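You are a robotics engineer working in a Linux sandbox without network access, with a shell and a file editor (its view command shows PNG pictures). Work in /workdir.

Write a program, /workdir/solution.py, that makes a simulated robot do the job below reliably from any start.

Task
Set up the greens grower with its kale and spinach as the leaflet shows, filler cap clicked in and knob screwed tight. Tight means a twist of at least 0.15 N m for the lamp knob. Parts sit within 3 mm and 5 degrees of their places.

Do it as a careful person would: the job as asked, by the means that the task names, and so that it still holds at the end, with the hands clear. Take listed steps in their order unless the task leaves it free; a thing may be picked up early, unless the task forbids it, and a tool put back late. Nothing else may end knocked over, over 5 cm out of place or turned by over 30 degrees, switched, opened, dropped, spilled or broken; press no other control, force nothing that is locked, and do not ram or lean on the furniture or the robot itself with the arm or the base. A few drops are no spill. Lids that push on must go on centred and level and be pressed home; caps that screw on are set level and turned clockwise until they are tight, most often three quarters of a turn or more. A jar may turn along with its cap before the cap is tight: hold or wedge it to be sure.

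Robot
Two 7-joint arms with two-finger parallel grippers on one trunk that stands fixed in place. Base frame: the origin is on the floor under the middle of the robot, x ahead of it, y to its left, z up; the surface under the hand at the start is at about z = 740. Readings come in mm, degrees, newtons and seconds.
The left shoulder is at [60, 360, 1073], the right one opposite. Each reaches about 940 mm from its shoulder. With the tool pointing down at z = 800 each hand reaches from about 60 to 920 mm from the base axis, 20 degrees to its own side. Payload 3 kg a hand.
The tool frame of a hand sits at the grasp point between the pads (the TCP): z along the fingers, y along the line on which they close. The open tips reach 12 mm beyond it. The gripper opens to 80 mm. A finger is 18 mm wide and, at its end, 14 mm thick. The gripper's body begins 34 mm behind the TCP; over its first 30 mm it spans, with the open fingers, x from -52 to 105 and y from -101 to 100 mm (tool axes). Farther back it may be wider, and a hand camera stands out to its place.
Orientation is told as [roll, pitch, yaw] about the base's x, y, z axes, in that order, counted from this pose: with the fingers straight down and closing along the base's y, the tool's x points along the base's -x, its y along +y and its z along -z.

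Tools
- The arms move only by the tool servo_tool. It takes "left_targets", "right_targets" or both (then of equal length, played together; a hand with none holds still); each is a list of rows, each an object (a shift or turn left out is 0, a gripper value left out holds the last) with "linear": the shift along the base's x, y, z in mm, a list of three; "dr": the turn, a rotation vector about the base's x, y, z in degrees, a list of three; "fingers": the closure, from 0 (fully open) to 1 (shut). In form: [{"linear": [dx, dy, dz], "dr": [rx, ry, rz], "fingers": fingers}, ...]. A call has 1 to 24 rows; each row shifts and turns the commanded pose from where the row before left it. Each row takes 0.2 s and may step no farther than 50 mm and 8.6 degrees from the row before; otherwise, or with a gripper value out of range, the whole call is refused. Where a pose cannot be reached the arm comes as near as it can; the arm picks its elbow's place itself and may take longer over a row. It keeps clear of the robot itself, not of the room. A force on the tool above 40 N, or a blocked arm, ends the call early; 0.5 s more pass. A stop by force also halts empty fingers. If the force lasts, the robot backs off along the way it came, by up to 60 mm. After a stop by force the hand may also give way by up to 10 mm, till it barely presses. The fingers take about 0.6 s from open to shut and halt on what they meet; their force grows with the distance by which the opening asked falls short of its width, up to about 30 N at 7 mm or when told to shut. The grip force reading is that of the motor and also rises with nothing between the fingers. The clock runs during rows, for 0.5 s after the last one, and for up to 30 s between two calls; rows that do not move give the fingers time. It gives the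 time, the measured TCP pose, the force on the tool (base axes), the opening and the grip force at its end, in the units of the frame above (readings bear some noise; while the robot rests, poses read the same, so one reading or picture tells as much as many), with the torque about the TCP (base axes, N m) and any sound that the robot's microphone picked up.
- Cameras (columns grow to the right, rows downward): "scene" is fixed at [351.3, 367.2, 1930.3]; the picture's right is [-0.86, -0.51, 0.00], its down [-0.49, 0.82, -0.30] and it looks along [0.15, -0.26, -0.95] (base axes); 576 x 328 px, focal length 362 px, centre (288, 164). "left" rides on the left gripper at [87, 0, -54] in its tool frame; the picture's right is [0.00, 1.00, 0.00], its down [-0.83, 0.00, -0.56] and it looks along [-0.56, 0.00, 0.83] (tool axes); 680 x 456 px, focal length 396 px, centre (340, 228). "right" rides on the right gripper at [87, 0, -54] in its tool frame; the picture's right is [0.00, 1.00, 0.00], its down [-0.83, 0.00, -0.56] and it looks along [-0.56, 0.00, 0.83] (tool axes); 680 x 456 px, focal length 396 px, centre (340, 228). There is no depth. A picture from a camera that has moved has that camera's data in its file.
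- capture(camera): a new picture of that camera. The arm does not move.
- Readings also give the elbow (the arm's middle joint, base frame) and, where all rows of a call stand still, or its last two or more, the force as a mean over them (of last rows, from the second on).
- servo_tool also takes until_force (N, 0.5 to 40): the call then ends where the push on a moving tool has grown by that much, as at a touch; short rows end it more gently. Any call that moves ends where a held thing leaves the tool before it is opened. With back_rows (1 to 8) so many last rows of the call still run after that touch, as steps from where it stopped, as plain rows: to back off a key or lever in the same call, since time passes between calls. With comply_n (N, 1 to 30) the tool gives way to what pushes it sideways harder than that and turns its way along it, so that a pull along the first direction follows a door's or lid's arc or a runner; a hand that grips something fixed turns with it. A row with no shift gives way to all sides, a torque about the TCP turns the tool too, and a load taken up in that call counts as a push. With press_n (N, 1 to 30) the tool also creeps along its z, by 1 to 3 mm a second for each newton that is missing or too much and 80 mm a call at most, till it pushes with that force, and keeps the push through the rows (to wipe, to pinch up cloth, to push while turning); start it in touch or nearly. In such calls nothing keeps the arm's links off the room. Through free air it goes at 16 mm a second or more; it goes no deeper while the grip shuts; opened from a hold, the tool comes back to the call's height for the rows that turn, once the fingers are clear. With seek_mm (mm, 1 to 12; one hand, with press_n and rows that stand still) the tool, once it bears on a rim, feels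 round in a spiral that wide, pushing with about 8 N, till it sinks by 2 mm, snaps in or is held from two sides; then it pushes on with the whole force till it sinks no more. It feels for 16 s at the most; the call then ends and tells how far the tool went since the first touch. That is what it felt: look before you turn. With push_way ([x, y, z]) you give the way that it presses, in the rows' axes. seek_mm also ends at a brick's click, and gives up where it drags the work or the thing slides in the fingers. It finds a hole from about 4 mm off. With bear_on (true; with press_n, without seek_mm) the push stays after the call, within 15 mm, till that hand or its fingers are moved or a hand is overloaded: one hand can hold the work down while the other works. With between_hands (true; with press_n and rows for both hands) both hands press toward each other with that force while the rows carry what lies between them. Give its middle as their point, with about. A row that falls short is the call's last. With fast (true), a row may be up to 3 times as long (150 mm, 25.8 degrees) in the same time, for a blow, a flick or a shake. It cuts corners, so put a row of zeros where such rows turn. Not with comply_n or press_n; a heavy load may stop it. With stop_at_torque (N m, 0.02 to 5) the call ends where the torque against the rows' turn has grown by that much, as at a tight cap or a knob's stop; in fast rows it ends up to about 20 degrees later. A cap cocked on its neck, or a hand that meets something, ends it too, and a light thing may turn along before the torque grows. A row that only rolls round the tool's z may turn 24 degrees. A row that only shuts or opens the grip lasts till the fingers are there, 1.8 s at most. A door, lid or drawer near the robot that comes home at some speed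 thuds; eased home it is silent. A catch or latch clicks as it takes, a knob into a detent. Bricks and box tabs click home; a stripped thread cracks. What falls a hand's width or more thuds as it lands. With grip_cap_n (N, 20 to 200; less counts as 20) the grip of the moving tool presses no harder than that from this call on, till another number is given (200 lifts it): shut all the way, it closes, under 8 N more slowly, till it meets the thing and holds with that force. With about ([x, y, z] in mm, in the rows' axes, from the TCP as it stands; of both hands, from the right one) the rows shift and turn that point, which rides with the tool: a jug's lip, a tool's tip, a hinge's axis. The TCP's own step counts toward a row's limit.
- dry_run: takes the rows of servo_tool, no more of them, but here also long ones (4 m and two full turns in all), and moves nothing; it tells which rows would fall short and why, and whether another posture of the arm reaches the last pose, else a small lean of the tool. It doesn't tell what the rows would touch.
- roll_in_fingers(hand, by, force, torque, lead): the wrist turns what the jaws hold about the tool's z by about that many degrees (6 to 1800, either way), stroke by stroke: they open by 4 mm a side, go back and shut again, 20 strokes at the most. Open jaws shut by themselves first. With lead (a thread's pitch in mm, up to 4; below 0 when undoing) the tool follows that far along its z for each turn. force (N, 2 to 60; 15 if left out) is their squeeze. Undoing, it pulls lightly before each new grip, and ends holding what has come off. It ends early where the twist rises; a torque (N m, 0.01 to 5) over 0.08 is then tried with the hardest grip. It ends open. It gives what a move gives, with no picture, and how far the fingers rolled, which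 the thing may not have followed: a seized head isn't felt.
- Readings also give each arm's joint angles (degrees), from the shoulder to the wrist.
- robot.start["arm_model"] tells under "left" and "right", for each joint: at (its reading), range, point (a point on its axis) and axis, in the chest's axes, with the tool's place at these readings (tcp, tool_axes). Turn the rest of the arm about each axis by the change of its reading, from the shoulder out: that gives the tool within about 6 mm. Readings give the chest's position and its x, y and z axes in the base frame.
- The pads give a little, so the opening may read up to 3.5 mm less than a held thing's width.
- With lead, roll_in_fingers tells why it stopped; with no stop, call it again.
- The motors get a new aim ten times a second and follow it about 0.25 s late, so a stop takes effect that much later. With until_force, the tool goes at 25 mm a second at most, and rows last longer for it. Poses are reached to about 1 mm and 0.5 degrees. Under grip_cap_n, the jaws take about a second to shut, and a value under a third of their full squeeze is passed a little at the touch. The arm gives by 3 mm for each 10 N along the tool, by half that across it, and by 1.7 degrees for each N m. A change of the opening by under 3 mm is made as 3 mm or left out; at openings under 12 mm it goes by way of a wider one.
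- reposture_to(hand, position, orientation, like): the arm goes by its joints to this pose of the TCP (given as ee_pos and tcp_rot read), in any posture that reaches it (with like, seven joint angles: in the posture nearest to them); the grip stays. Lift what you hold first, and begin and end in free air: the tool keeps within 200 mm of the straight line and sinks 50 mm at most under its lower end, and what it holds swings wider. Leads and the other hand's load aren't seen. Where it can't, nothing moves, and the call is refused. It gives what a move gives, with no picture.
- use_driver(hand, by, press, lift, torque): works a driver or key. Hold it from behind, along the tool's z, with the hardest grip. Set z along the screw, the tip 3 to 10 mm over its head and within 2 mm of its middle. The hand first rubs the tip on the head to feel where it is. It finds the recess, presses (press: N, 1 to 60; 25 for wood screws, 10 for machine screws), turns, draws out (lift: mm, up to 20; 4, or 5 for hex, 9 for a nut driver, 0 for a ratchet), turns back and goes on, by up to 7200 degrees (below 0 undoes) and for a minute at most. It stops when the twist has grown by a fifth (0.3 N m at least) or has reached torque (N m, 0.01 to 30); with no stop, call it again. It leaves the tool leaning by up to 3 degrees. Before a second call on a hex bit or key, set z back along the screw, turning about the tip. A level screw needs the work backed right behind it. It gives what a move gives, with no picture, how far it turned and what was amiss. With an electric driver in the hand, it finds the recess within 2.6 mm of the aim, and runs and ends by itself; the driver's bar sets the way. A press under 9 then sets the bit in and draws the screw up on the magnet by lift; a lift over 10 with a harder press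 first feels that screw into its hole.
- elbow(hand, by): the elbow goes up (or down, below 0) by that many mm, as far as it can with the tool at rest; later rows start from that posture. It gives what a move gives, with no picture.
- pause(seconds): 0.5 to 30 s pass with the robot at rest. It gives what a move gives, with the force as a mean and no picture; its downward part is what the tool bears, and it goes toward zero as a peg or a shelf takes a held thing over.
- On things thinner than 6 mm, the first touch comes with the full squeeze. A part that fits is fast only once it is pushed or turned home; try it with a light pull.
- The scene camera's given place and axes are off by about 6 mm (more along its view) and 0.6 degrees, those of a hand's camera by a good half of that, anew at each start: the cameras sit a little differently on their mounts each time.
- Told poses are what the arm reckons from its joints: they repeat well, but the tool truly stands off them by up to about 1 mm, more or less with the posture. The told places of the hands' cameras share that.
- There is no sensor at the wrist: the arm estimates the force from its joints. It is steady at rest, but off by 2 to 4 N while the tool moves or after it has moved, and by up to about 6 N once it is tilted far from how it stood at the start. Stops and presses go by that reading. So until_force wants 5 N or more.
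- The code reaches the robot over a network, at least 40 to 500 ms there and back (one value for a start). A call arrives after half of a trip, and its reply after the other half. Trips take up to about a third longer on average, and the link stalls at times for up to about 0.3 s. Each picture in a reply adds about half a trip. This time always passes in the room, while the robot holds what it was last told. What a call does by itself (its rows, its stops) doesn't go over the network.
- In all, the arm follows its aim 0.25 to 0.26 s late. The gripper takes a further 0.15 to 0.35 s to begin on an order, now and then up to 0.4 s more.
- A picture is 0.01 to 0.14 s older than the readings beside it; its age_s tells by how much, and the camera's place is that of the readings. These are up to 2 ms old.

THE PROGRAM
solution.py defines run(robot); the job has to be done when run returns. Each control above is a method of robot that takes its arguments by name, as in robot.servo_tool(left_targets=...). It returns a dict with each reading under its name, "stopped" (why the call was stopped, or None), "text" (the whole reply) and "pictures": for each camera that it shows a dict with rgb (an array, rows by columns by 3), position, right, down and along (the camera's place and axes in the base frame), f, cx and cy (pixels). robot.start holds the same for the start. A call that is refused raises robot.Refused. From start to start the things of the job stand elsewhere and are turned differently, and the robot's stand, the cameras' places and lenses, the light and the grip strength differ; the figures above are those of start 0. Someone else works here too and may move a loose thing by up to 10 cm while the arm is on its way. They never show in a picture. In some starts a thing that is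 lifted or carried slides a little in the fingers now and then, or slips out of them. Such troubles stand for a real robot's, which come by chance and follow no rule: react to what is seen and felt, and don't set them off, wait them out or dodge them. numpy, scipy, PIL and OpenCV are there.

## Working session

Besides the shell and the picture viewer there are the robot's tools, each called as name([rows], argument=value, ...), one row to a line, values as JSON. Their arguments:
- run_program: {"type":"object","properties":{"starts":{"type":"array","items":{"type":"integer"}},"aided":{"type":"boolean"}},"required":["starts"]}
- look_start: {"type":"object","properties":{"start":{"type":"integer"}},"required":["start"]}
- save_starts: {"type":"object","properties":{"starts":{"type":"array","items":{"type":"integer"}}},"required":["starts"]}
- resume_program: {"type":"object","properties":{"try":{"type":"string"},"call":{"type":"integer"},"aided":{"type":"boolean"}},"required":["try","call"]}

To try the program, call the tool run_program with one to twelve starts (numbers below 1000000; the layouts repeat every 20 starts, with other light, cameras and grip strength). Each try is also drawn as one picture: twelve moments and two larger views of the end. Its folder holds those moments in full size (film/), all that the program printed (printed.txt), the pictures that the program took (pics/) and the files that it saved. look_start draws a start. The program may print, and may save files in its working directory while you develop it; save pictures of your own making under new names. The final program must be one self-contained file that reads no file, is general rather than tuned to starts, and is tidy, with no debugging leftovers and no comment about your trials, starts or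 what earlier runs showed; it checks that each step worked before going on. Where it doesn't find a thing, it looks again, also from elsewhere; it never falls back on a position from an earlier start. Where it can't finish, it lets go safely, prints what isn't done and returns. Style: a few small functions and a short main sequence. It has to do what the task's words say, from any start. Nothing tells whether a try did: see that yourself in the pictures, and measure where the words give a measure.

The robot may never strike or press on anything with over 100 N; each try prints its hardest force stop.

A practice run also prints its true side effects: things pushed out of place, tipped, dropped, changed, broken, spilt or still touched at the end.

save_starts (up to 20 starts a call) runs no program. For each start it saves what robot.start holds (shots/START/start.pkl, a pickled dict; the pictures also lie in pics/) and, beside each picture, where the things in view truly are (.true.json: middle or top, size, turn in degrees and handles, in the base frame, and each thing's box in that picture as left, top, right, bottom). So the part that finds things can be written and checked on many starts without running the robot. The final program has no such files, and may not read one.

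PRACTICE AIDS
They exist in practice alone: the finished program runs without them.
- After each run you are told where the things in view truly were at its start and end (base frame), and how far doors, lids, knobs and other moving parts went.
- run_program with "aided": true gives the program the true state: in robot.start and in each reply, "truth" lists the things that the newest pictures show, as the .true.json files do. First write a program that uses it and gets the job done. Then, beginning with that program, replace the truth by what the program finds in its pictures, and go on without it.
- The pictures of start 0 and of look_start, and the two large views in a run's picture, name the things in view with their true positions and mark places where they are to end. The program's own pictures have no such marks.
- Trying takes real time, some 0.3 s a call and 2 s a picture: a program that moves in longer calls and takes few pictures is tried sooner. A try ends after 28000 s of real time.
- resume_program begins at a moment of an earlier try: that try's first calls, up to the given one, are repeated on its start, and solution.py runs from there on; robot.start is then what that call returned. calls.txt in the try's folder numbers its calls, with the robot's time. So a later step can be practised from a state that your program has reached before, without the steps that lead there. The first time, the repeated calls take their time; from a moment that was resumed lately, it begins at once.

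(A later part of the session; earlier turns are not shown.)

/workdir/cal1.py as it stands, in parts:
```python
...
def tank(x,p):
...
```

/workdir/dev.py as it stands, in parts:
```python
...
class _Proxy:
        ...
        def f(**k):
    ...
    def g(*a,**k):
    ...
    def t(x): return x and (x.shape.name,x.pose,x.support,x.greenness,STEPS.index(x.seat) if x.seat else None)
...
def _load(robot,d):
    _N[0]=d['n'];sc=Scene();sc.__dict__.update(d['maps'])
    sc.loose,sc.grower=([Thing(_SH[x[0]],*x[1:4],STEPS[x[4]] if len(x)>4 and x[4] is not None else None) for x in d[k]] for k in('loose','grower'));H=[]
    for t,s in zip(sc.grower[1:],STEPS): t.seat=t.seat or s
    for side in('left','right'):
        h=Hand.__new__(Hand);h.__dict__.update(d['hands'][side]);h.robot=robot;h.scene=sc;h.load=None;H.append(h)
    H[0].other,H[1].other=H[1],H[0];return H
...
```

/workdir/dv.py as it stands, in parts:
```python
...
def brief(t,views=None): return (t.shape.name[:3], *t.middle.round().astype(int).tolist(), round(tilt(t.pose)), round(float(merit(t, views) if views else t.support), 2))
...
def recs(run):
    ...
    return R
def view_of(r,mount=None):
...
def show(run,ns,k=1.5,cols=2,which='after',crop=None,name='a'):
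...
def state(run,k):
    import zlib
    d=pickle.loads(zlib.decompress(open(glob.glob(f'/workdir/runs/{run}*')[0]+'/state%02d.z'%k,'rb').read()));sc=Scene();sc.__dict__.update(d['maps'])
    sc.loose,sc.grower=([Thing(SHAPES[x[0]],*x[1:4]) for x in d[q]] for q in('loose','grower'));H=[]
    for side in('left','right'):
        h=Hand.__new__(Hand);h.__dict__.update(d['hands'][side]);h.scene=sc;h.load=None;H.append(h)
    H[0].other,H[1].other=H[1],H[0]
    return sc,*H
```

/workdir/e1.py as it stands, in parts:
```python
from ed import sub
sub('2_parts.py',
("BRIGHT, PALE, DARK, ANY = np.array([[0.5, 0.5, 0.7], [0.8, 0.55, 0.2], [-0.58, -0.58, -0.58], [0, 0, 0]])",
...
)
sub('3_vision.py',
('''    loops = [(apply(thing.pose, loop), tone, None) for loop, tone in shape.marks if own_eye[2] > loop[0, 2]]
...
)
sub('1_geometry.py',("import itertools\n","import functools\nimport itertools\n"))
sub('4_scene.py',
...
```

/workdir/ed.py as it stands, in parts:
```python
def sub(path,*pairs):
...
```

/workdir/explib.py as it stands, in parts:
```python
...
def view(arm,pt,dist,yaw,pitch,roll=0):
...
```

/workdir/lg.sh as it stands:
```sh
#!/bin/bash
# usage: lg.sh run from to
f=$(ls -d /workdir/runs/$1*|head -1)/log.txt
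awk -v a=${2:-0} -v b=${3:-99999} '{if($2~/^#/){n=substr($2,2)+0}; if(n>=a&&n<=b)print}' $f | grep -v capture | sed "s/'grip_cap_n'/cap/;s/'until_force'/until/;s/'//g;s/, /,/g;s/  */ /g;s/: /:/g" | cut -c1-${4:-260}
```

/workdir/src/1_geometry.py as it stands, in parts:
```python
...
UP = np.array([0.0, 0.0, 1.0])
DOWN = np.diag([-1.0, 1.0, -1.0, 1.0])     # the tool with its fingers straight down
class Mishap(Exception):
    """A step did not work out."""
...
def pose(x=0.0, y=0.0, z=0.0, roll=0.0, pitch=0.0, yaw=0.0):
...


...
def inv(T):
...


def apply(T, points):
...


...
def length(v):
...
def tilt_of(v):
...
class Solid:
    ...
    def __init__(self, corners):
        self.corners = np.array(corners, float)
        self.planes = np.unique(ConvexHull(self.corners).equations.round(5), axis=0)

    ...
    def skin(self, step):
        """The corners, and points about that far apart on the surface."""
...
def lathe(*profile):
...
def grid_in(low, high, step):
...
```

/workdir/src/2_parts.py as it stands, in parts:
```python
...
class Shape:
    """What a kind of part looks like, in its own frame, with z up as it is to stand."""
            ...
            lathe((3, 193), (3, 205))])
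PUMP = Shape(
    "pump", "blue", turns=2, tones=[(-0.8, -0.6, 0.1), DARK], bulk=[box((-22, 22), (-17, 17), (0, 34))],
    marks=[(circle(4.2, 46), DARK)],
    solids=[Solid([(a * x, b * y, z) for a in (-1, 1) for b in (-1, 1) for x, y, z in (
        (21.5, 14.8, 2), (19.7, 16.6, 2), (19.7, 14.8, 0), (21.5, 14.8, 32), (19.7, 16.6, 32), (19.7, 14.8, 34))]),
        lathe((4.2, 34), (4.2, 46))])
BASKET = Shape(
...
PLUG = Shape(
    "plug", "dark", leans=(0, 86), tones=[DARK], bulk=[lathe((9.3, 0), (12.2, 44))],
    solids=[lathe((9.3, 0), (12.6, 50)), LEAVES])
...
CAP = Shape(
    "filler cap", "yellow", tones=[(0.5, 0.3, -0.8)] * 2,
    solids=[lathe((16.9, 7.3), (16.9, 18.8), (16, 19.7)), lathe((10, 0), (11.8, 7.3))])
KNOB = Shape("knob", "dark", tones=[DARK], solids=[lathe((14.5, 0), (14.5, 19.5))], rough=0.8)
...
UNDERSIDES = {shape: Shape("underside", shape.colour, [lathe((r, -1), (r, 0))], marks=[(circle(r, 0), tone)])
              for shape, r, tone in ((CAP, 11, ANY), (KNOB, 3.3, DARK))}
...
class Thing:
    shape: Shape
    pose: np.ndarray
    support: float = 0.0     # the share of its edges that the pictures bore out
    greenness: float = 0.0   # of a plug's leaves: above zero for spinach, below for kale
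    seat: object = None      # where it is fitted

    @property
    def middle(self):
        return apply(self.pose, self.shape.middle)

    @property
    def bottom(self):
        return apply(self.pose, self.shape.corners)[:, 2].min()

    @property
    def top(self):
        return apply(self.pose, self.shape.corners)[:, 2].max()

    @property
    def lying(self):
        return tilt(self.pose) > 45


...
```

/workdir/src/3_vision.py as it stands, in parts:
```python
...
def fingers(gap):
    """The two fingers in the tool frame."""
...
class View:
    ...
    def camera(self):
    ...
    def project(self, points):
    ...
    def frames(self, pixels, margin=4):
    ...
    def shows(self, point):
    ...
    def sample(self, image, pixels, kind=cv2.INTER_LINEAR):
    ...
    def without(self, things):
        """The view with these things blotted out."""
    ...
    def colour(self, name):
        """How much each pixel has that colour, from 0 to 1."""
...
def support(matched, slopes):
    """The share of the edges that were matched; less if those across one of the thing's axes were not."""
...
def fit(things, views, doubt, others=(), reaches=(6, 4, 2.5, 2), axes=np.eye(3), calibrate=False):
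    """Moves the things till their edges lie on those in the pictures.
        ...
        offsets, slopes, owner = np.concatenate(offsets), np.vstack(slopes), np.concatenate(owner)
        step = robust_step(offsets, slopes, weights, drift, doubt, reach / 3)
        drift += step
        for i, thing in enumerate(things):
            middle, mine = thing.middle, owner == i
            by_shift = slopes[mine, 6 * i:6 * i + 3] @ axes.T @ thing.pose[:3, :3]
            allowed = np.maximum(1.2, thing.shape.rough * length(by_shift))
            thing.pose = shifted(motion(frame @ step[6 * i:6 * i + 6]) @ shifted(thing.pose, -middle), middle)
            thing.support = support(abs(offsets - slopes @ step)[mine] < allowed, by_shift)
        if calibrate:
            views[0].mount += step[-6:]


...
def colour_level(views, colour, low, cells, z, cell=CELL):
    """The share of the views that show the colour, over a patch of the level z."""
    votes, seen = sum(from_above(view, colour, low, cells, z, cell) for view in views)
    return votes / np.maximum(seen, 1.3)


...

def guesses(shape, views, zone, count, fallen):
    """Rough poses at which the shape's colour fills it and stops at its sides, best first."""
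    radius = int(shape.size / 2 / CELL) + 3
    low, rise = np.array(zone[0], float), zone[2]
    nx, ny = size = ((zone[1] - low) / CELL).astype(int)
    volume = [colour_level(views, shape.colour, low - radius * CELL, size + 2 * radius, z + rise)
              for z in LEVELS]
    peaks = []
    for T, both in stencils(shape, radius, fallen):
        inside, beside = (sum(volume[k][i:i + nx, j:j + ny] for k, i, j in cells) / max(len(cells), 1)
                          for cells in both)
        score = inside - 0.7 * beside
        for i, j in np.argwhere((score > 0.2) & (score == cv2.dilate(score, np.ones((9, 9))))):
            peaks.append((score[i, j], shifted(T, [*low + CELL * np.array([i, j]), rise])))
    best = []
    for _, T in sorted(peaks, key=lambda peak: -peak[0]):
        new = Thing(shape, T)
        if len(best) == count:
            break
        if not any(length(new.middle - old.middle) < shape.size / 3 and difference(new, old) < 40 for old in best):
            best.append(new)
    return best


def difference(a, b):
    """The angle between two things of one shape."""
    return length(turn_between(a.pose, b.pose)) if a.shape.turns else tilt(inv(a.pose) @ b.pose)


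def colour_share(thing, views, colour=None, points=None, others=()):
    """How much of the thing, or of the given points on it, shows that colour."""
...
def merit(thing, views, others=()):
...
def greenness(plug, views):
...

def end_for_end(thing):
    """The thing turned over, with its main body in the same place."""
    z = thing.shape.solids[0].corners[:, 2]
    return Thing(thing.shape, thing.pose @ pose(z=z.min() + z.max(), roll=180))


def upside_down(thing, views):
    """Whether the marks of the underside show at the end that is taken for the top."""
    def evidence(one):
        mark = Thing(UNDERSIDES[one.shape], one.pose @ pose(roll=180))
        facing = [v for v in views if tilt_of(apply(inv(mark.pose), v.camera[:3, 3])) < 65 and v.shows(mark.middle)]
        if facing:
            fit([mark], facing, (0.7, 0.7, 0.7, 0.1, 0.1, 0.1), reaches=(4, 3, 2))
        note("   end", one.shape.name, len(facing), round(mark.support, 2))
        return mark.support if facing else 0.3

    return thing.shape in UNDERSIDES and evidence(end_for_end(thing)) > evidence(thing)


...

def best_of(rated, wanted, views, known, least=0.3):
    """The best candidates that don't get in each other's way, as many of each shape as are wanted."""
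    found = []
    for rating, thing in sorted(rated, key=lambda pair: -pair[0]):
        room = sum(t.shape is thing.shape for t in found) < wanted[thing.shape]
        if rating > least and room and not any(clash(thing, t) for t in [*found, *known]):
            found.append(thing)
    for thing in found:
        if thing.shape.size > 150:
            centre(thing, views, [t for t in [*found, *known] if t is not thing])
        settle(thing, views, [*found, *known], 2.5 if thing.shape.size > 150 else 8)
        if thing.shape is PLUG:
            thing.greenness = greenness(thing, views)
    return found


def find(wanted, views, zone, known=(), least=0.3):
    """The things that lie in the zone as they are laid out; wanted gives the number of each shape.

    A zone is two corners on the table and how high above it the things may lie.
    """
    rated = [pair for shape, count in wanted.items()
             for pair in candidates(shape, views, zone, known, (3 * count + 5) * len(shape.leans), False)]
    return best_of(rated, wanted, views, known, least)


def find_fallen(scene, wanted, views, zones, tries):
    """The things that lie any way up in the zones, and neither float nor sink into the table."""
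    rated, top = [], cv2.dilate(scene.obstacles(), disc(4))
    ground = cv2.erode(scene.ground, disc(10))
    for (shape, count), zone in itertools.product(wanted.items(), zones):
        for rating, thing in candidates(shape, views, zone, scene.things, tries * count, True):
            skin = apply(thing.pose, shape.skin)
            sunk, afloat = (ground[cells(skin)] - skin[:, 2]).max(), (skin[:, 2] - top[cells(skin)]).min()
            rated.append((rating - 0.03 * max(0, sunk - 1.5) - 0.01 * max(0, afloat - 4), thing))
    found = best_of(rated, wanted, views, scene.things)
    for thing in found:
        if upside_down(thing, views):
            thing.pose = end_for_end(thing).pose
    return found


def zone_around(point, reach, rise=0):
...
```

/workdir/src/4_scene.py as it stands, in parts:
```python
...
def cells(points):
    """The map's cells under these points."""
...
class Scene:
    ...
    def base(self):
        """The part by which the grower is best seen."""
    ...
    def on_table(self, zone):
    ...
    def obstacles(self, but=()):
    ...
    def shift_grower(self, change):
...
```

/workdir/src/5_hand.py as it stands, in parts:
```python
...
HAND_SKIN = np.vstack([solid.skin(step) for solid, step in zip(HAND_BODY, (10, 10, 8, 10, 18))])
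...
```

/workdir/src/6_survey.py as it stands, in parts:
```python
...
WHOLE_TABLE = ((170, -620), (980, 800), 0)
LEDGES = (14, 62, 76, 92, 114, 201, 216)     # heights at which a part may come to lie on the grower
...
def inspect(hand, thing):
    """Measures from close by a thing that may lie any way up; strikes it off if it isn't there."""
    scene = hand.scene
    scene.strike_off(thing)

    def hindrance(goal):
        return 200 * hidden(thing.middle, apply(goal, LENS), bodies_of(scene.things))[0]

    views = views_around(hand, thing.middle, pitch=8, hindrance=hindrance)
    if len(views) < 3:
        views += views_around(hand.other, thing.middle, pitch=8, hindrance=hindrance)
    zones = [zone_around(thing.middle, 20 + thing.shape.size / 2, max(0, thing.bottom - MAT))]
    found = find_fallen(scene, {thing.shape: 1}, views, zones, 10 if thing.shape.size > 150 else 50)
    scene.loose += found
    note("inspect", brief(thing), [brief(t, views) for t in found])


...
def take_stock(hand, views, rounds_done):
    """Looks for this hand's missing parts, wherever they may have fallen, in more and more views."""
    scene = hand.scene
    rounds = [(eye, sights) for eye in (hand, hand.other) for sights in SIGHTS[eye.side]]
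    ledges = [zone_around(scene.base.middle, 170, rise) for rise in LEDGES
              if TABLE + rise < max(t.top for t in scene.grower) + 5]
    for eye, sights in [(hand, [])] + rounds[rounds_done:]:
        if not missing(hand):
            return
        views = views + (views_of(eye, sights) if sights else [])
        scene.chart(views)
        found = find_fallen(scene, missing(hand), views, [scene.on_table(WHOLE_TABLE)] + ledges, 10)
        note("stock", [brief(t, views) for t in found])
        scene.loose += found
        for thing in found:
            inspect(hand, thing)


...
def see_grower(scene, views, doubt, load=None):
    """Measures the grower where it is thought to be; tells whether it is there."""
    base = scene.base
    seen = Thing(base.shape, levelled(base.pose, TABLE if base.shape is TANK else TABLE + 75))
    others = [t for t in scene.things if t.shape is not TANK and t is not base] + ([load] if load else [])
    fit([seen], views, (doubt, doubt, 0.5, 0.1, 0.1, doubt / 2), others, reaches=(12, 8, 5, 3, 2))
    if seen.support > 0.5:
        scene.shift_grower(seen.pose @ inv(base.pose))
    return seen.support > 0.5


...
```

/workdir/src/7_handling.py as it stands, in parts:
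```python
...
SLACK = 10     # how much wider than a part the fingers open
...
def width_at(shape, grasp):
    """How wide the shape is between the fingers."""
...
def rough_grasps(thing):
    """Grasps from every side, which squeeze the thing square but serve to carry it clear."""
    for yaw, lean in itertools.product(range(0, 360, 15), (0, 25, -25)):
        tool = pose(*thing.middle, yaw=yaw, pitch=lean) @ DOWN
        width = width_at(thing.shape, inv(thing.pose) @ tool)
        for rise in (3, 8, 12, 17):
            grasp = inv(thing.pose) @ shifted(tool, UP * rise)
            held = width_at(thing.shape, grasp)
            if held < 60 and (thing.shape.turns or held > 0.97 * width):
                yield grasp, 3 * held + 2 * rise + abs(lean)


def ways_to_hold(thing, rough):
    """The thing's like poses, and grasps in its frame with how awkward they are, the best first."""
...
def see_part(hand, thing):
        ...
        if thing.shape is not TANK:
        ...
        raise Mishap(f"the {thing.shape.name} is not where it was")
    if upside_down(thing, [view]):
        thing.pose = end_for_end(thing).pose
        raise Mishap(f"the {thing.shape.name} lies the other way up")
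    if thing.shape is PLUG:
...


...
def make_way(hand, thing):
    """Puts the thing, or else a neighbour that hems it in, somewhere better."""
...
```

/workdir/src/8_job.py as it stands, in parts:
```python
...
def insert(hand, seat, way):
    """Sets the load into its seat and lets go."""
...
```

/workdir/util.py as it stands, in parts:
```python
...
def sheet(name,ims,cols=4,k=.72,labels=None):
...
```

```bash
cd /workdir && cat > a4.py <<'E'
from dv import *
import dv,time
R=recs('016_start64');sc,L,Rt=state('016_start64',91);L.refused=Rt.refused=[]
pump=[t for t in sc.loose if t.shape is PUMP][0]
dv.pick=lambda h,w:print('pick',w.cost,(w.start@w.grasp).round(2),width_at(w.thing.shape,w.grasp))
dv.put_down=lambda h,g:print('put',g[:3,3].round(2));insp=inspect;dv.inspect=lambda *a:0
t0=time.time();make_way(Rt,pump);print(time.time()-t0)
sc.loose.remove(pump)
for ns in ((47,49,51,53,55),(57,59,61),(87,89,91)):
    V=[view_of(R[n]) for n in ns];F=find_fallen(sc,{PUMP:1},V,[zone_around(pump.middle,60)],30);print([(brief(t),merit(t,V,sc.things)) for t in F])
R=recs('016_start65');sc,L,Rt=state('016_start65',264)
ns=[n for n in R if n>264]
for V in (ns[:5],ns[:5]+ns[8:14]):
    V=[view_of(R[n]) for n in V];t0=time.time()
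    F=find_fallen(sc,{PLUG:2},V,[sc.on_table(WHOLE_TABLE)]+[zone_around(sc.base.middle,170,r) for r in LEDGES[:5]],10);print([(brief(t),merit(t,V,sc.things)) for t in F],time.time()-t0)
E
python3 a4.py; ./lg.sh 016_start63 17 80 150 | grep -v "^[0-9]* #" | head -30
```

```text
41 parts [(pos,572,423,764,90,0.8),(lam,654,420,760,0,0.95)]
41 left mount [-0.57 -1.05 4.53 0.19 -0.01 -0.13] [802.9 114.9 740. ] -179 0.9471471471471471
41 slide [207. 38. -0.] [ 0. -0. -10.] [128. 0. 58.]
55 fit tank [21] d [0.33 0.03 0.11] [-0. -0. -0.] sup 0.99
78 fit tank [31,33] d [ 3.01 6.75 -0.05] [-0. 0. 2.4] sup 0.98
117 parts [(fil,812,-154,758,0,0.95),(kno,799,-232,758,0,0.93),(bas,559,-326,774,0,0.92),(dom,740,-226,766,0,0.92),(dom,747,-130,766,0,0.89),(plu,658,
117 right mount [ 2.29 1.43 0.05 -0.38 -0.13 0.16] [596.9 81.6 740. ] 0.9421593830334191
117 STEP 0 pump after call 50
117 plan pump [52]
135 fit pump [54] d [-0.33 0.4 0.1 ] [0. 0. 0.2] sup 0.95
147 fit pump [61] d [-0.1 0.8 -0.06] [0. 0. 0.1] sup 0.86
147 fit tank [61] d [-0.18 0.07 0.12] [ 0. -0. -0.] sup 1.00
149 fit pump [63] d [-0.22 0.53 0.25] [-0.1 0. -0.1] sup 0.85
149 fit tank [63] d [0. 0. 0.] [0. 0. 0.] sup 0.00
149 MISHAP the grower is not where it was
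154 fit pump [66] d [ 0.55 -0.33 -0.44] [ 0. 0.1 -0.1] sup 0.50
154 fit pump [66] d [ 1.49 -0.31 -4.5 ] [ 0. 0.1 -0.1] sup 0.90
154 SLID? pump 3 0 0.8
154 fit pump [66] d [ 1.27 -0.23 -2.78] [ 0. -0. 0.] sup 0.37
154 fit pump [66] d [ 0.78 -0.12 0.27] [ 0. -0.1 0.1] sup 0.27
154 fit pump [66] d [ 0.33 -0.04 -3.29] [-0. -0. 0.1] sup 0.27
154 fit pump [66] d [ 3.18 -0.31 -1.37] [ 0. 8.3 -0.2] sup 0.89
154 fit pump [66] d [-0.11 -0.32 -1.58] [ 0. -7.3 -0.1] sup 0.90
154 fit pump [66] d [ 4.97 -0.19 -2.24] [-0.1 6.5 -0.1] sup 0.34
154 fit pump [66] d [-1.27 -0.33 0.76] [-0.1 -6.7 0.1] sup 0.28
154 fit pump [66] d [ 4.13 -0.2 -6.12] [ 0. -2.8 -0.1] sup 0.58
154 fit pump [66] d [ 1.12 -0.19 -0.49] [-0. 2.6 -0. ] sup 0.25
154 fit pump [66] d [ 7.85 0. -4.25] [ 0. -2.3 -0.1] sup 0.43
154 fit pump [66] d [-0.98 -0.02 -0.22] [ 0. -2.5 -0.1] sup 0.27
154 fit pump [66] d [ 2.49 -0.26 -4.4 ] [-0. -2.6 0.2] sup 0.30Traceback (most recent call last):
  File "/workdir/a4.py", line 7, in <module>
    t0=time.time();make_way(Rt,pump);print(time.time()-t0)
                   ~~~~~~~~^^^^^^^^^
  File "/workdir/src/7_handling.py", line 245, in make_way
    raise Mishap(f"there is no way to take the {thing.shape.name}")
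dv.Mishap: there is no way to take the pump
```

```bash
cd /workdir && cat > a5.py <<'E'
from dv import *
import dv,time
sc,L,Rt=state('016_start64',91);L.refused=Rt.refused=[]
pump=[t for t in sc.loose if t.shape is PUMP][0];tank=sc.base
print((inv(tank.pose)@pump.pose).round(2))
starts,gr=ways_to_hold(pump,True);print(len(gr))
top=sc.obstacles([pump])+1
for g,a in gr:
    T=pump.pose@g;w=width_at(PUMP,g)
    P=apply(T,HAND_SKIN);F=apply(T,np.vstack([f.skin(4) for f in fingers(w+SLACK)]))
    b=(top[cells(P)]-P[:,2]).max();f=(top[cells(F)]-F[:,2]).max()
    if b<8 and f<8: print(round(a),round(w),(inv(tank.pose)@T)[:3,1].round(2),T[2,2:].round(1),round(b),round(f))
R=recs('016_start63')
for n in (61,63,66): R[n]['fits']=R[n]['fits'][:2 if n<66 else 1]
dv.recs=lambda r:R
show('016_start63',[54,61,63,66],k=1)
E
python3 a5.py
```

```text
[[ 0.000e+00 -1.000e-02  1.000e+00  5.468e+01]
 [-1.000e-02  1.000e+00  1.000e-02 -3.587e+01]
 [-1.000e+00 -1.000e-02  0.000e+00  2.919e+01]
 [ 0.000e+00  0.000e+00  0.000e+00  1.000e+00]]
288
```

View /workdir/v/a.png

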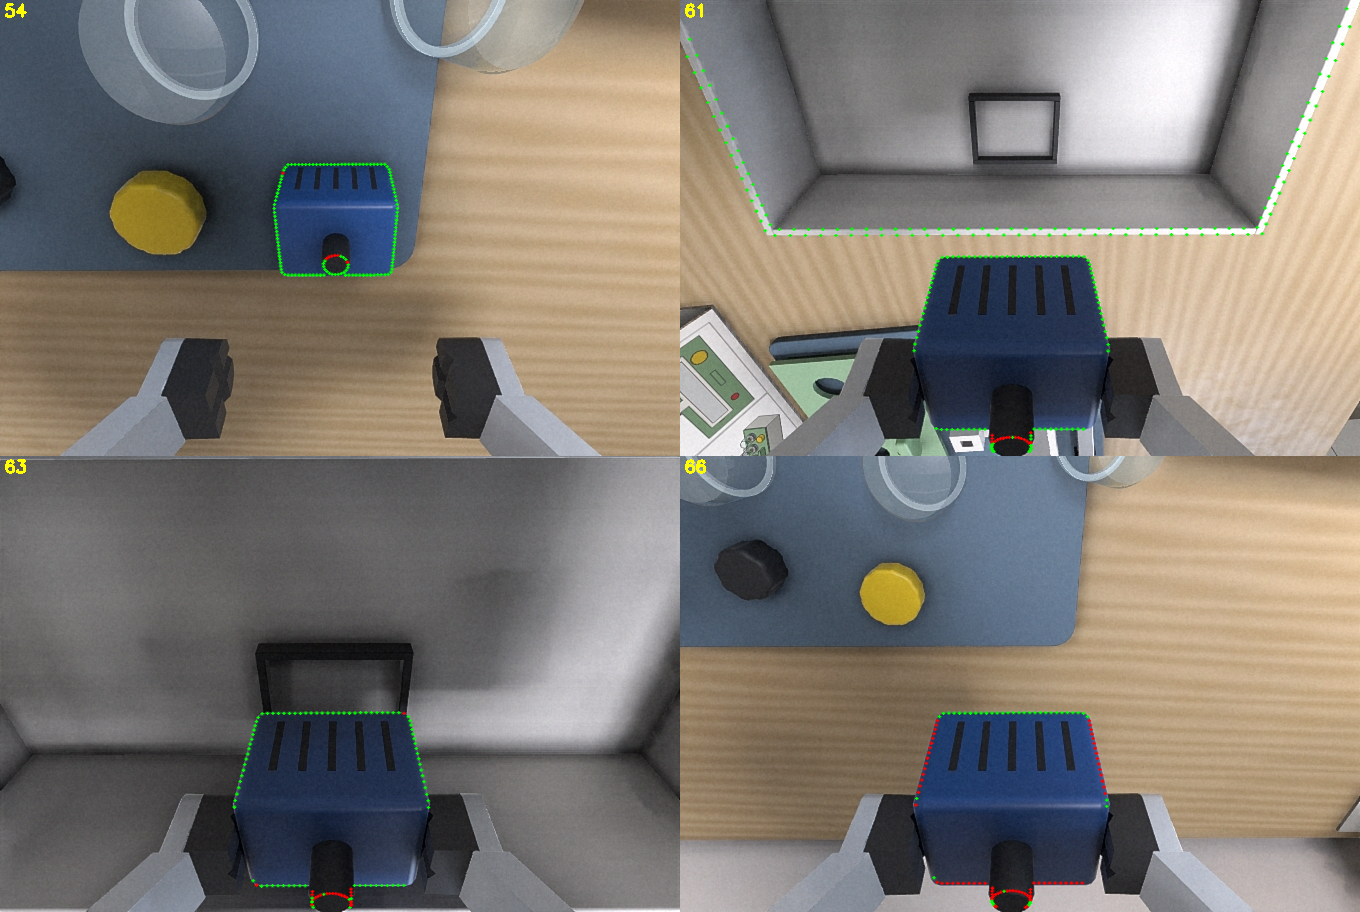

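```bash
cd /workdir && cat > /tmp/e.py <<'E'
import sys; sys.path.insert(0,'/workdir')
from ed import sub
sub('7_handling.py',('''    for yaw, lean in itertools.product(range(0, 360, 15), (0, 25, -25)):
        tool = pose(*thing.middle, yaw=yaw, pitch=lean) @ DOWN
''','''    middle = apply(thing.pose, thing.shape.solids[0].middle)
    for yaw, lean in itertools.product(range(0, 360, 15), ((0, 0), (0, 25), (0, -25), (15, 0), (-15, 0))):
        tool = pose(*middle, *lean, yaw) @ DOWN
'''),('3 * held + 2 * rise + abs(lean)','3 * held + 2 * rise + length(lean)'))
sub('1_geometry.py',('''        self.planes = np''','''        self.middle = (self.corners.min(0) + self.corners.max(0)) / 2
        self.planes = np'''))
sub('3_vision.py',('''    z = thing.shape.solids[0].corners[:, 2]
    return Thing(thing.shape, thing.pose @ pose(z=z.min() + z.max(), roll=180))''','''    return Thing(thing.shape, thing.pose @ pose(z=2 * thing.shape.solids[0].middle[2], roll=180))'''),
('''            thing.support = support(''','''            thing.edges = mine.sum()
            thing.support = support('''))
sub('2_parts.py',('''    greenness: float = 0.0 ''','''    edges: int = 0           # how many points of its edges were in view
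    greenness: float = 0.0 '''))
sub('6_survey.py',('''    """Measures the grower where it is thought to be; tells whether it is there."""''','''    """Measures the grower where it is thought to be; False if the views show that it isn't there."""'''),
('''        scene.shift_grower(seen.pose @ inv(base.pose))
    return seen.support > 0.5''','''        scene.shift_grower(seen.pose @ inv(base.pose))
    return seen.support > 0.5 or seen.edges < 25'''))
E
python3 /tmp/e.py; sed -i 's/Thing(_SH\[x\[0\]\],\*x\[1:4\],STEPS/Thing(_SH[x[0]],*x[1:3],0,x[3],STEPS/' dev.py; sed -i 's/Thing(SHAPES\[x\[0\]\],\*x\[1:4\])/Thing(SHAPES[x[0]],*x[1:3],0,x[3])/' dv.py; sed -i "s/h.scene=sc;h.load=None;H/h.scene=sc;h.load=None;h.__dict__.setdefault('refused',[]);H/" dv.py dev.py; python3 a4.py;  grep -n "Thing(.*,.*,.*" src/*.py | grep -v greenness | cut -c1-140 | head
```

```text
src/3_vision.py:339:    tries = [Thing(thing.shape, thing.pose @ pose(*along * by)) for by in (0, -12, 12, -24, 24)]
src/3_vision.py:372:    return Thing(thing.shape, thing.pose @ pose(z=2 * thing.shape.solids[0].middle[2], roll=180))
src/6_survey.py:76:    seen, others = Thing(thing.shape, thing.pose), [t for t in others if t is not thing]
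src/6_survey.py:175:    seen = Thing(base.shape, levelled(base.pose, TABLE if base.shape is TANK else TABLE + 75))
src/7_handling.py:172:        load = Thing(shape, shifted(tool @ pose(pitch=turned) @ hand.load.pose, -UP * slid))
src/8_job.py:202:        scene.grower.append(Thing(seat.shape, due, seat=seat))Traceback (most recent call last):
  File "/workdir/a4.py", line 7, in <module>
    t0=time.time();make_way(Rt,pump);print(time.time()-t0)
                   ~~~~~~~~^^^^^^^^^
  File "/workdir/src/7_handling.py", line 246, in make_way
    raise Mishap(f"there is no way to take the {thing.shape.name}")
dv.Mishap: there is no way to take the pump
```

```bash
cd /workdir && cat > a5.py <<'E'
from dv import *
import dv,time
sc,L,Rt=state('016_start64',91)
pump=[t for t in sc.loose if t.shape is PUMP][0];tank=sc.base
starts,gr=ways_to_hold(pump,True);print(len(gr))
top=sc.obstacles([pump])+1;out=[]
for g,a in gr:
    T=pump.pose@g;w=width_at(PUMP,g)
    P=apply(T,HAND_SKIN);F=apply(T,np.vstack([f.skin(4) for f in fingers(w+SLACK)]))
    b=(top[cells(P)]-P[:,2]);f=(top[cells(F)]-F[:,2])
    out.append((int((b>0).sum()+(f>0).sum()),round(a),round(w),(inv(tank.pose)@T)[:3,1].round(2).tolist(),T[2,2:].round(1).tolist(),round(b.max()),round(f.max()),apply(inv(tank.pose),F[f.argmax()]).round().tolist()))
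for o in sorted(out)[:8]:print(o)
E
python3 a5.py
```

```text
460
(2, 173, 41, [-0.96, 0.12, -0.26], [-1.0, 786.3], 1, -16, [38.0, -22.0, 24.0])
(2, 173, 41, [0.96, -0.12, 0.26], [-1.0, 786.3], 1, -16, [38.0, -22.0, 24.0])
(7, 163, 41, [-0.96, 0.12, -0.26], [-1.0, 781.3], 6, -11, [38.0, -22.0, 19.0])
(7, 163, 41, [0.96, -0.12, 0.26], [-1.0, 781.3], 6, -11, [38.0, -22.0, 19.0])
(8, 143, 36, [-0.99, -0.14, 0.0], [-1.0, 786.3], -7, 1, [127.0, -34.0, 70.0])
(8, 143, 36, [0.99, 0.14, -0.0], [-1.0, 786.3], -7, 1, [127.0, -34.0, 70.0])
(11, 156, 42, [-0.96, 0.12, -0.26], [-1.0, 777.3], 10, -7, [38.0, -22.0, 15.0])
(12, 143, 36, [-0.99, 0.12, 0.0], [-1.0, 786.3], -7, 1, [127.0, -33.0, 70.0])
```

```bash
cd /workdir && sed -i 's/for rise in (3, 8, 12, 17):/for rise in (3, 8, 14, 21):/' src/7_handling.py && python3 a4.py
```

```text
aside right pump 90 to 90 True [338. 126.]
pick 214.73155488971742 [[ -0.    -1.    -0.   647.84]
 [ -1.     0.     0.    -8.91]
 [  0.    -0.    -1.   790.33]
 [  0.     0.     0.     1.  ]] 36.45618257899574
put [326.42 145.87 761.49]
9.583324432373047
[(('pum', 654, -10, 769, 90, 0.96), np.float64(0.55871227903569))]
[(('pum', 648, -3, 769, 91, 0.85), np.float64(0.5939551276319167))]
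[(('pum', 649, -3, 769, 91, 0.86), np.float64(0.5977139511757349))]
[(('plu', 639, -352, 776, 25, 0.83), np.float64(0.6331570446491241)), (('plu', 697, -39, 771, 50, 0.57), np.float64(0.4960394589627375))] 12.126831531524658
[(('plu', 694, -35, 753, 89, 0.56), np.float64(0.4199202885593825)), (('plu', 880, 201, 778, 26, 0.71), np.float64(0.4786591802844564))] 23.905637502670288
```

```bash
cd /workdir && cat > a6.py <<'E'
from dv import *
import dv,time
R=recs('016_start65');sc,L,Rt=state('016_start65',264)
ns=[n for n in R if n>264];print(ns[:15])
V=[view_of(R[n]) for n in ns[:5]+ns[8:14]]
W=[v.without([t for t in sc.things if t.shape.colour=='dark']) for v in V]
G=guesses(PLUG,W,sc.on_table(WHOLE_TABLE),40,True);print([brief(g)[1:5] for g in G])
ims=[]
for v in W[1:3]+W[5:9]:
    im=v.rgb*(.4+.6*v.clear[...,None]);d=v.colour('dark')*v.clear;im[d>.5]=(255,0,255);ims.append(im.astype(np.uint8))
sheet('a',ims,3,.62)
E
python3 a6.py
```

```text
[268, 270, 272, 274, 276, 278, 280, 282, 284, 286, 288, 290, 292, 294, 296]
[(692, -37, 757, 90), (971, 242, 760, 78), (716, -37, 757, 90), (950, 230, 777, 145), (887, 209, 777, 25), (977, 245, 777, 25), (974, 245, 757, 90), (896, 209, 777, 145), (242, -478, 777, 145), (932, 221, 777, 145), (956, 233, 777, 25), (977, 248, 760, 78), (875, 206, 760, 78), (653, -337, 777, 25), (263, 62, 772, 50), (887, 206, 777, 145), (893, 218, 757, 90), (932, 227, 760, 78), (944, 236, 757, 90), (974, 227, 757, 90), (965, 242, 768, 115), (950, 236, 777, 25), (260, -253, 757, 90), (914, 215, 777, 25), (956, 236, 768, 115), (650, -346, 757, 90), (230, 83, 757, 90), (959, 224, 772, 50), (656, -340, 757, 90), (914, 221, 760, 78), (653, -355, 757, 90), (902, 221, 757, 90), (974, 233, 757, 90), (236, -478, 777, 25), (659, -343, 757, 90), (233, -277, 772,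 50), (257, 68, 768, 115), (971, 245, 760, 78), (650, -349, 760, 78), (884, 203, 772, 50)]
```

View /workdir/v/a.png

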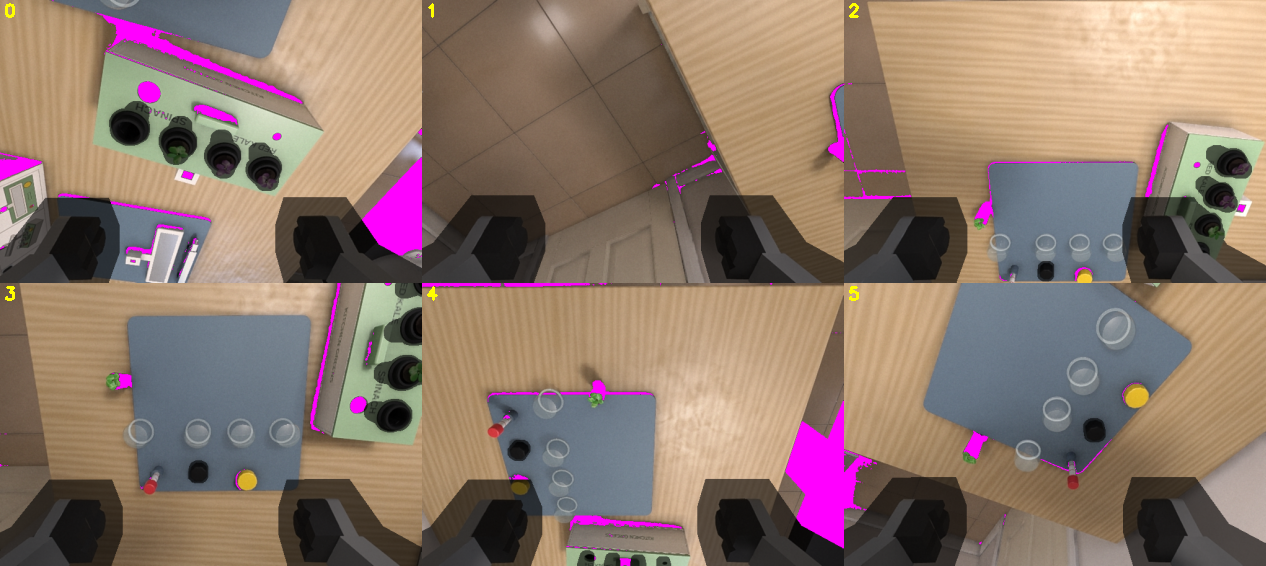

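```bash
cd /workdir && cat > /tmp/e.py <<'E'
import sys; sys.path.insert(0,'/workdir')
from ed import sub
sub('3_vision.py',
('return votes / np.maximum(seen, 1.3)','return votes / (seen + 0.6)'),
('''def guesses(shape, views, zone, count, fallen):
    """Rough poses at which the shape's colour fills it and stops at its sides, best first."""''','''def guesses(shape, views, zone, tries, fallen):
    """Rough poses at which the shape's colour fills it and stops at its sides.

    tries is the number of spots to be tried, and of poses at each.
    """'''),
(('    best = []\n    for _, T in sorted(peaks','def difference'),'''    spots = []
    for _, T in sorted(peaks, key=lambda peak: -peak[0])[:3000]:
        new = Thing(shape, T)
        spot = next((spot for spot in spots if length(new.middle - spot[0].middle) < shape.size / 3), None)
        if spot is None and len(spots) < tries[0]:
            spots.append([new])
        elif spot and len(spot) < tries[1] and all(difference(new, old) > 35 for old in spot):
            spot.append(new)
    return sum(spots, [])


'''),
(('def end_for_end','def best_of'),'''def right_way_round(thing, views):
    """Of the poses in which the thing's main body looks the same, the one that its small features bear out."""
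    def evidence(T):
        if thing.shape is PUMP:
            return colour_share(Thing(PUMP, T), views, "dark", NOZZLE.corners * [0.6, 0.6, 0.5] + UP * 22)
        mark = Thing(UNDERSIDES[thing.shape], T @ pose(roll=180))
        facing = [v for v in views if tilt_of(apply(inv(mark.pose), v.camera[:3, 3])) < 65 and v.shows(mark.middle)]
        if facing:
            fit([mark], facing, (0.7, 0.7, 0.7, 0.1, 0.1, 0.1), reaches=(4, 3, 2))
        return mark.support if facing else 0.3

    z = thing.shape.solids[0].middle[2]
    rolls = {PUMP: (90, 180, 270), CAP: (180,), KNOB: (180,)}.get(thing.shape)
    if not rolls:
        return thing.pose
    return max([thing.pose] + [thing.pose @ pose(z=z, roll=roll) @ pose(z=-z) for roll in rolls], key=evidence)


def candidates(shape, views, zone, known, tries, fallen):
    """Fitted guesses at where a thing of that shape lies in the zone, each with its rating."""
    large = shape.size > 150
    views = [view.without([t for t in known if t.shape.colour == shape.colour and not large]) for view in views]
    for guess in guesses(shape, views, zone, tries, fallen) if views else ():
        for wobble in (0.3 if large else 1, 15 if fallen else 8)[:1 + (fallen or not large)]:
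            thing = Thing(shape, guess.pose)
            fit([thing], views, (8, 8, 4, wobble, wobble, max(10, wobble)), known,
                reaches=(16, 12, 8, 6, 4, 3, 2) if large else (8, 6, 4, 3, 2))
            thing.greenness = greenness(thing, views) if shape is PLUG else 0
            leafless = max(0, 0.25 - abs(thing.greenness)) * (shape is PLUG)
            yield merit(thing, views, known) - 0.04 * (wobble > 1) - leafless, thing


'''),
('''        if thing.shape is PLUG:
            thing.greenness = greenness(thing, views)
''',''),
('(3 * count + 5) * len(shape.leans), False)]','(3 * count + 3, 2 * len(shape.leans)), False)]'),
('def find_fallen(scene, wanted, views, zones, tries):','def find_fallen(scene, wanted, views, zones, tries, least):'),
('for (shape, count), zone in itertools.product(wanted.items(), zones):','for shape, zone in itertools.product(wanted, zones):'),
('tries * count, True)','tries, True)'),
('found = best_of(rated, wanted, views, scene.things)','found = best_of(rated, wanted, views, scene.things, least)'),
('''        if upside_down(thing, views):
            thing.pose = end_for_end(thing).pose
''','''        thing.pose = right_way_round(thing, views)
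'''),('def best_of(rated, wanted, views, known, least=0.3):','def best_of(rated, wanted, views, known, least):'))
sub('2_parts.py',('PUMP = Shape(','NOZZLE = lathe((4.2, 34), (4.2, 46))\nPUMP = Shape('),('''(19.7, 14.8, 34))]),
        lathe((4.2, 34), (4.2, 46))])''','''(19.7, 14.8, 34))]),
        NOZZLE])'''))
sub('6_survey.py',('zones, 10 if thing.shape.size > 150 else 50)','zones, (3, 5 if thing.shape.size > 150 else 20), 0.42)'),
('+ ledges, 10)','+ ledges, (6, 3), 0.3)'))
sub('7_handling.py',('''    if upside_down(thing, [view]):
        thing.pose = end_for_end(thing).pose
        raise Mishap(f"the {thing.shape.name} lies the other way up")''','''    before, thing.pose = thing.pose, right_way_round(thing, [view])
    if thing.pose is not before:
        raise Mishap(f"the {thing.shape.name} lies another way round")'''))
E
python3 /tmp/e.py; sed -i 's/upside_down/right_way_round/g' dev.py; cat > a4.py <<'E'
from dv import *
import dv,time,sys
dv.note=lambda *a:0
def insp(run,k,ns,sh,mid,rise=0):
    R=recs(run);sc,L,Rt=state(run,k);mid=np.array(mid,float);sc.loose=[t for t in sc.loose if length(t.middle[:2]-mid)>25]
    V=[view_of(R[n]) for n in ns];t0=time.time()
    F=find_fallen(sc,{sh:1},V,[zone_around(mid,20+sh.size/2,rise)],(3,20),.1)
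    print(run,ns,[(brief(t),t.pose[:3,2].round(1).tolist(),round(merit(t,[v.without([x for x in sc.things if x.shape.colour==sh.colour]) for v in V],sc.things),2),round(t.greenness,2)) for t in F],round(time.time()-t0),flush=True)
if sys.argv[1]=='a':
  for ns in ((57,59,61),(87,89,91)): insp('016_start64',91,ns,PUMP,(650,-8))
  insp('016_start65',264,(278,280,282),PLUG,(700,-39));insp('016_start65',264,(294,296,298),PLUG,(647,18),90);insp('016_start65',264,(316,318,320),PLUG,(702,11),15)
  insp('016_start63',268,(282,284,286),PLUG,(602,87),85);insp('016_start63',268,(298,300,302),PLUG,(659,-278))
  for sh,ns,mid in ((CAP,(377,379,381),(333,25)),(CAP,(355,357,359),(339,13)),(KNOB,(306,308,310),(346,122)),(KNOB,(328,330,332),(346,132))): insp('014_start44',404,ns,sh,mid)
else:
 for run,k in (('016_start65',264),('016_start63',268)):
  R=recs(run);sc,L,Rt=state(run,k);ns=[n for n in R if n>k]
  for V in (ns[:5],ns[:5]+ns[8:14]):
    V=[view_of(R[n]) for n in V];t0=time.time()
    F=find_fallen(sc,{PLUG:2},V,[sc.on_table(WHOLE_TABLE)]+[zone_around(sc.base.middle,170,r) for r in LEDGES[:5]],(6,3),.2);print([(brief(t),round(merit(t,V,sc.things),2),round(t.greenness,2)) for t in F],time.time()-t0)
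E
export OMP_NUM_THREADS=1 OPENBLAS_NUM_THREADS=1; python3 a4.py a > o1.txt 2>&1 & python3 a4.py b > o2.txt 2>&1; wait; cat o1.txt o2.txt | sed 's/np.float64//g'
```

```text
016_start64 (57, 59, 61) [(('pum', 654, -10, 769, 90, 0.86), [1.0, -0.1, -0.0], (0.6), 0)] 2
016_start64 (87, 89, 91) [(('pum', 654, -10, 769, 90, 0.93), [1.0, -0.1, -0.0], (0.65), 0)] 2
016_start65 (278, 280, 282) [(('plu', 732, -36, 756, 79, 0.5), [1.0, 0.0, 0.2], (0.3), np.float32(0.32))] 1
016_start65 (294, 296, 298) [] 1
016_start65 (316, 318, 320) [(('plu', 684, 18, 795, 145, 0.78), [-0.1, 0.6, -0.8], (0.54), np.float32(0.76))] 2
016_start63 (282, 284, 286) [(('plu', 601, 103, 859, 26, 0.46), [-0.4, 0.0, 0.9], (0.11), np.float32(0.68))] 1
016_start63 (298, 300, 302) [(('plu', 659, -278, 781, 0, 1.0), [-0.0, -0.0, 1.0], (0.84), np.float32(0.83))] 1
014_start44 (377, 379, 381) [(('fil', 333, 26, 752, 180, 0.99), [0.0, -0.0, -1.0], (0.47), 0)] 1
014_start44 (355, 357, 359) [(('fil', 340, 14, 757, 93, 0.93), [-0.0, 1.0, -0.1], (0.77), 0)] 1
014_start44 (306, 308, 310) [(('kno', 346, 122, 755, 86, 0.98), [0.0, 1.0, 0.1], (0.92), 0)] 1
014_start44 (328, 330, 332) [(('kno', 347, 133, 750, 180, 0.86), [0.0, 0.0, -1.0], (0.63), 0)] 1
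[(('plu', 738, -35, 755, 78, 0.64), (0.54), np.float32(0.0)), (('plu', 669, 4, 831, 49, 0.46), (0.23), np.float32(0.76))] 12.720999717712402
[(('plu', 651, -339, 774, 14, 0.65), (0.47), np.float32(0.34)), (('plu', 697, 12, 794, 148, 0.89), (0.52), np.float32(0.57))] 19.706260204315186
[(('plu', 667, 6, 757, 91, 0.71), (0.3), np.float32(0.49)), (('plu', 593, 115, 826, 89, 0.68), (0.23), np.float32(1.0))] 11.309067964553833
[(('plu', 660, -278, 781, 0, 0.99), (0.77), np.float32(0.85)), (('plu', 592, 116, 825, 90, 0.81), (0.38), np.float32(1.0))] 21.468011140823364
```

```bash
cd /workdir && cat > a6.py <<'E'
from dv import *
import dv
def lg(v):
    some = v.rgb[::4, ::4].reshape(-1, 3)
    wood = some[(some[:, 0] > some[:, 1]) & (some[:, 1] > 1.12 * some[:, 2]) & (some[:, 0] > 100)]
    gain = np.array([190, 165, 130]) / np.median(wood, 0) if len(wood) > 0.05 * len(some) else np.ones(3)
    return np.log(cv2.GaussianBlur(v.rgb,(0,0),.7)*gain+8).astype(np.float32)
for run in ('016_start63','016_start65','013_start44','013_start49','013_start50','013_start61'):
    L=[];D=[]
    for n,r in list(recs(run).items())[::2]:
        for f in r['fits'][:2]:
            if f['name'] not in('plug','deck') or (f['name']=='plug' and f['doubt'][0]!=4): continue
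            v=view_of(r);P=grid_in((-10,-10,54),(10,10,64),3) if f['name']=='plug' else grid_in((-120,-50,0),(120,50,0),10)
            u=v.project(apply(f['after'],P))[None];g=(v.sample(v.colour('green').astype(np.float32),u)*v.frames(u))[0]>.8
            l=v.sample(lg(v),u)[0][g]
            if len(l)>20: (L if f['name']=='plug' else D).append(np.percentile(l[:,2]-l[:,1],[5,50,95]))
    print(run,'leaf',np.array(L).round(2).tolist()[:3],'deck',np.min(D,0).round(2),np.median(D,0).round(2))
E
python3 a6.py
```

```text
016_start63 leaf [[-0.85, -0.64, -0.44]] deck [-0.47 -0.25 -0.19] [-0.27 -0.19 -0.16]
016_start65 leaf [[-0.18, -0.17, -0.15]] deck [-0.34 -0.24 -0.2 ] [-0.25 -0.21 -0.17]
013_start44 leaf [[-0.82, -0.63, -0.4], [-0.82, -0.61, -0.43]] deck [-0.47 -0.24 -0.22] [-0.24 -0.2  -0.16]
013_start49 leaf [[-0.79, -0.6, -0.31], [-0.84, -0.6, -0.4]] deck [-0.41 -0.26 -0.22] [-0.26 -0.21 -0.17]
013_start50 leaf [[-0.81, -0.64, -0.44], [-0.75, -0.58, -0.39]] deck [-0.45 -0.25 -0.2 ] [-0.26 -0.2  -0.17]
013_start61 leaf [[-0.79, -0.6, -0.31], [-0.88, -0.75, -0.61], [-0.87, -0.74, -0.58]] deck [-0.3  -0.22 -0.19] [-0.23 -0.19 -0.15]
```

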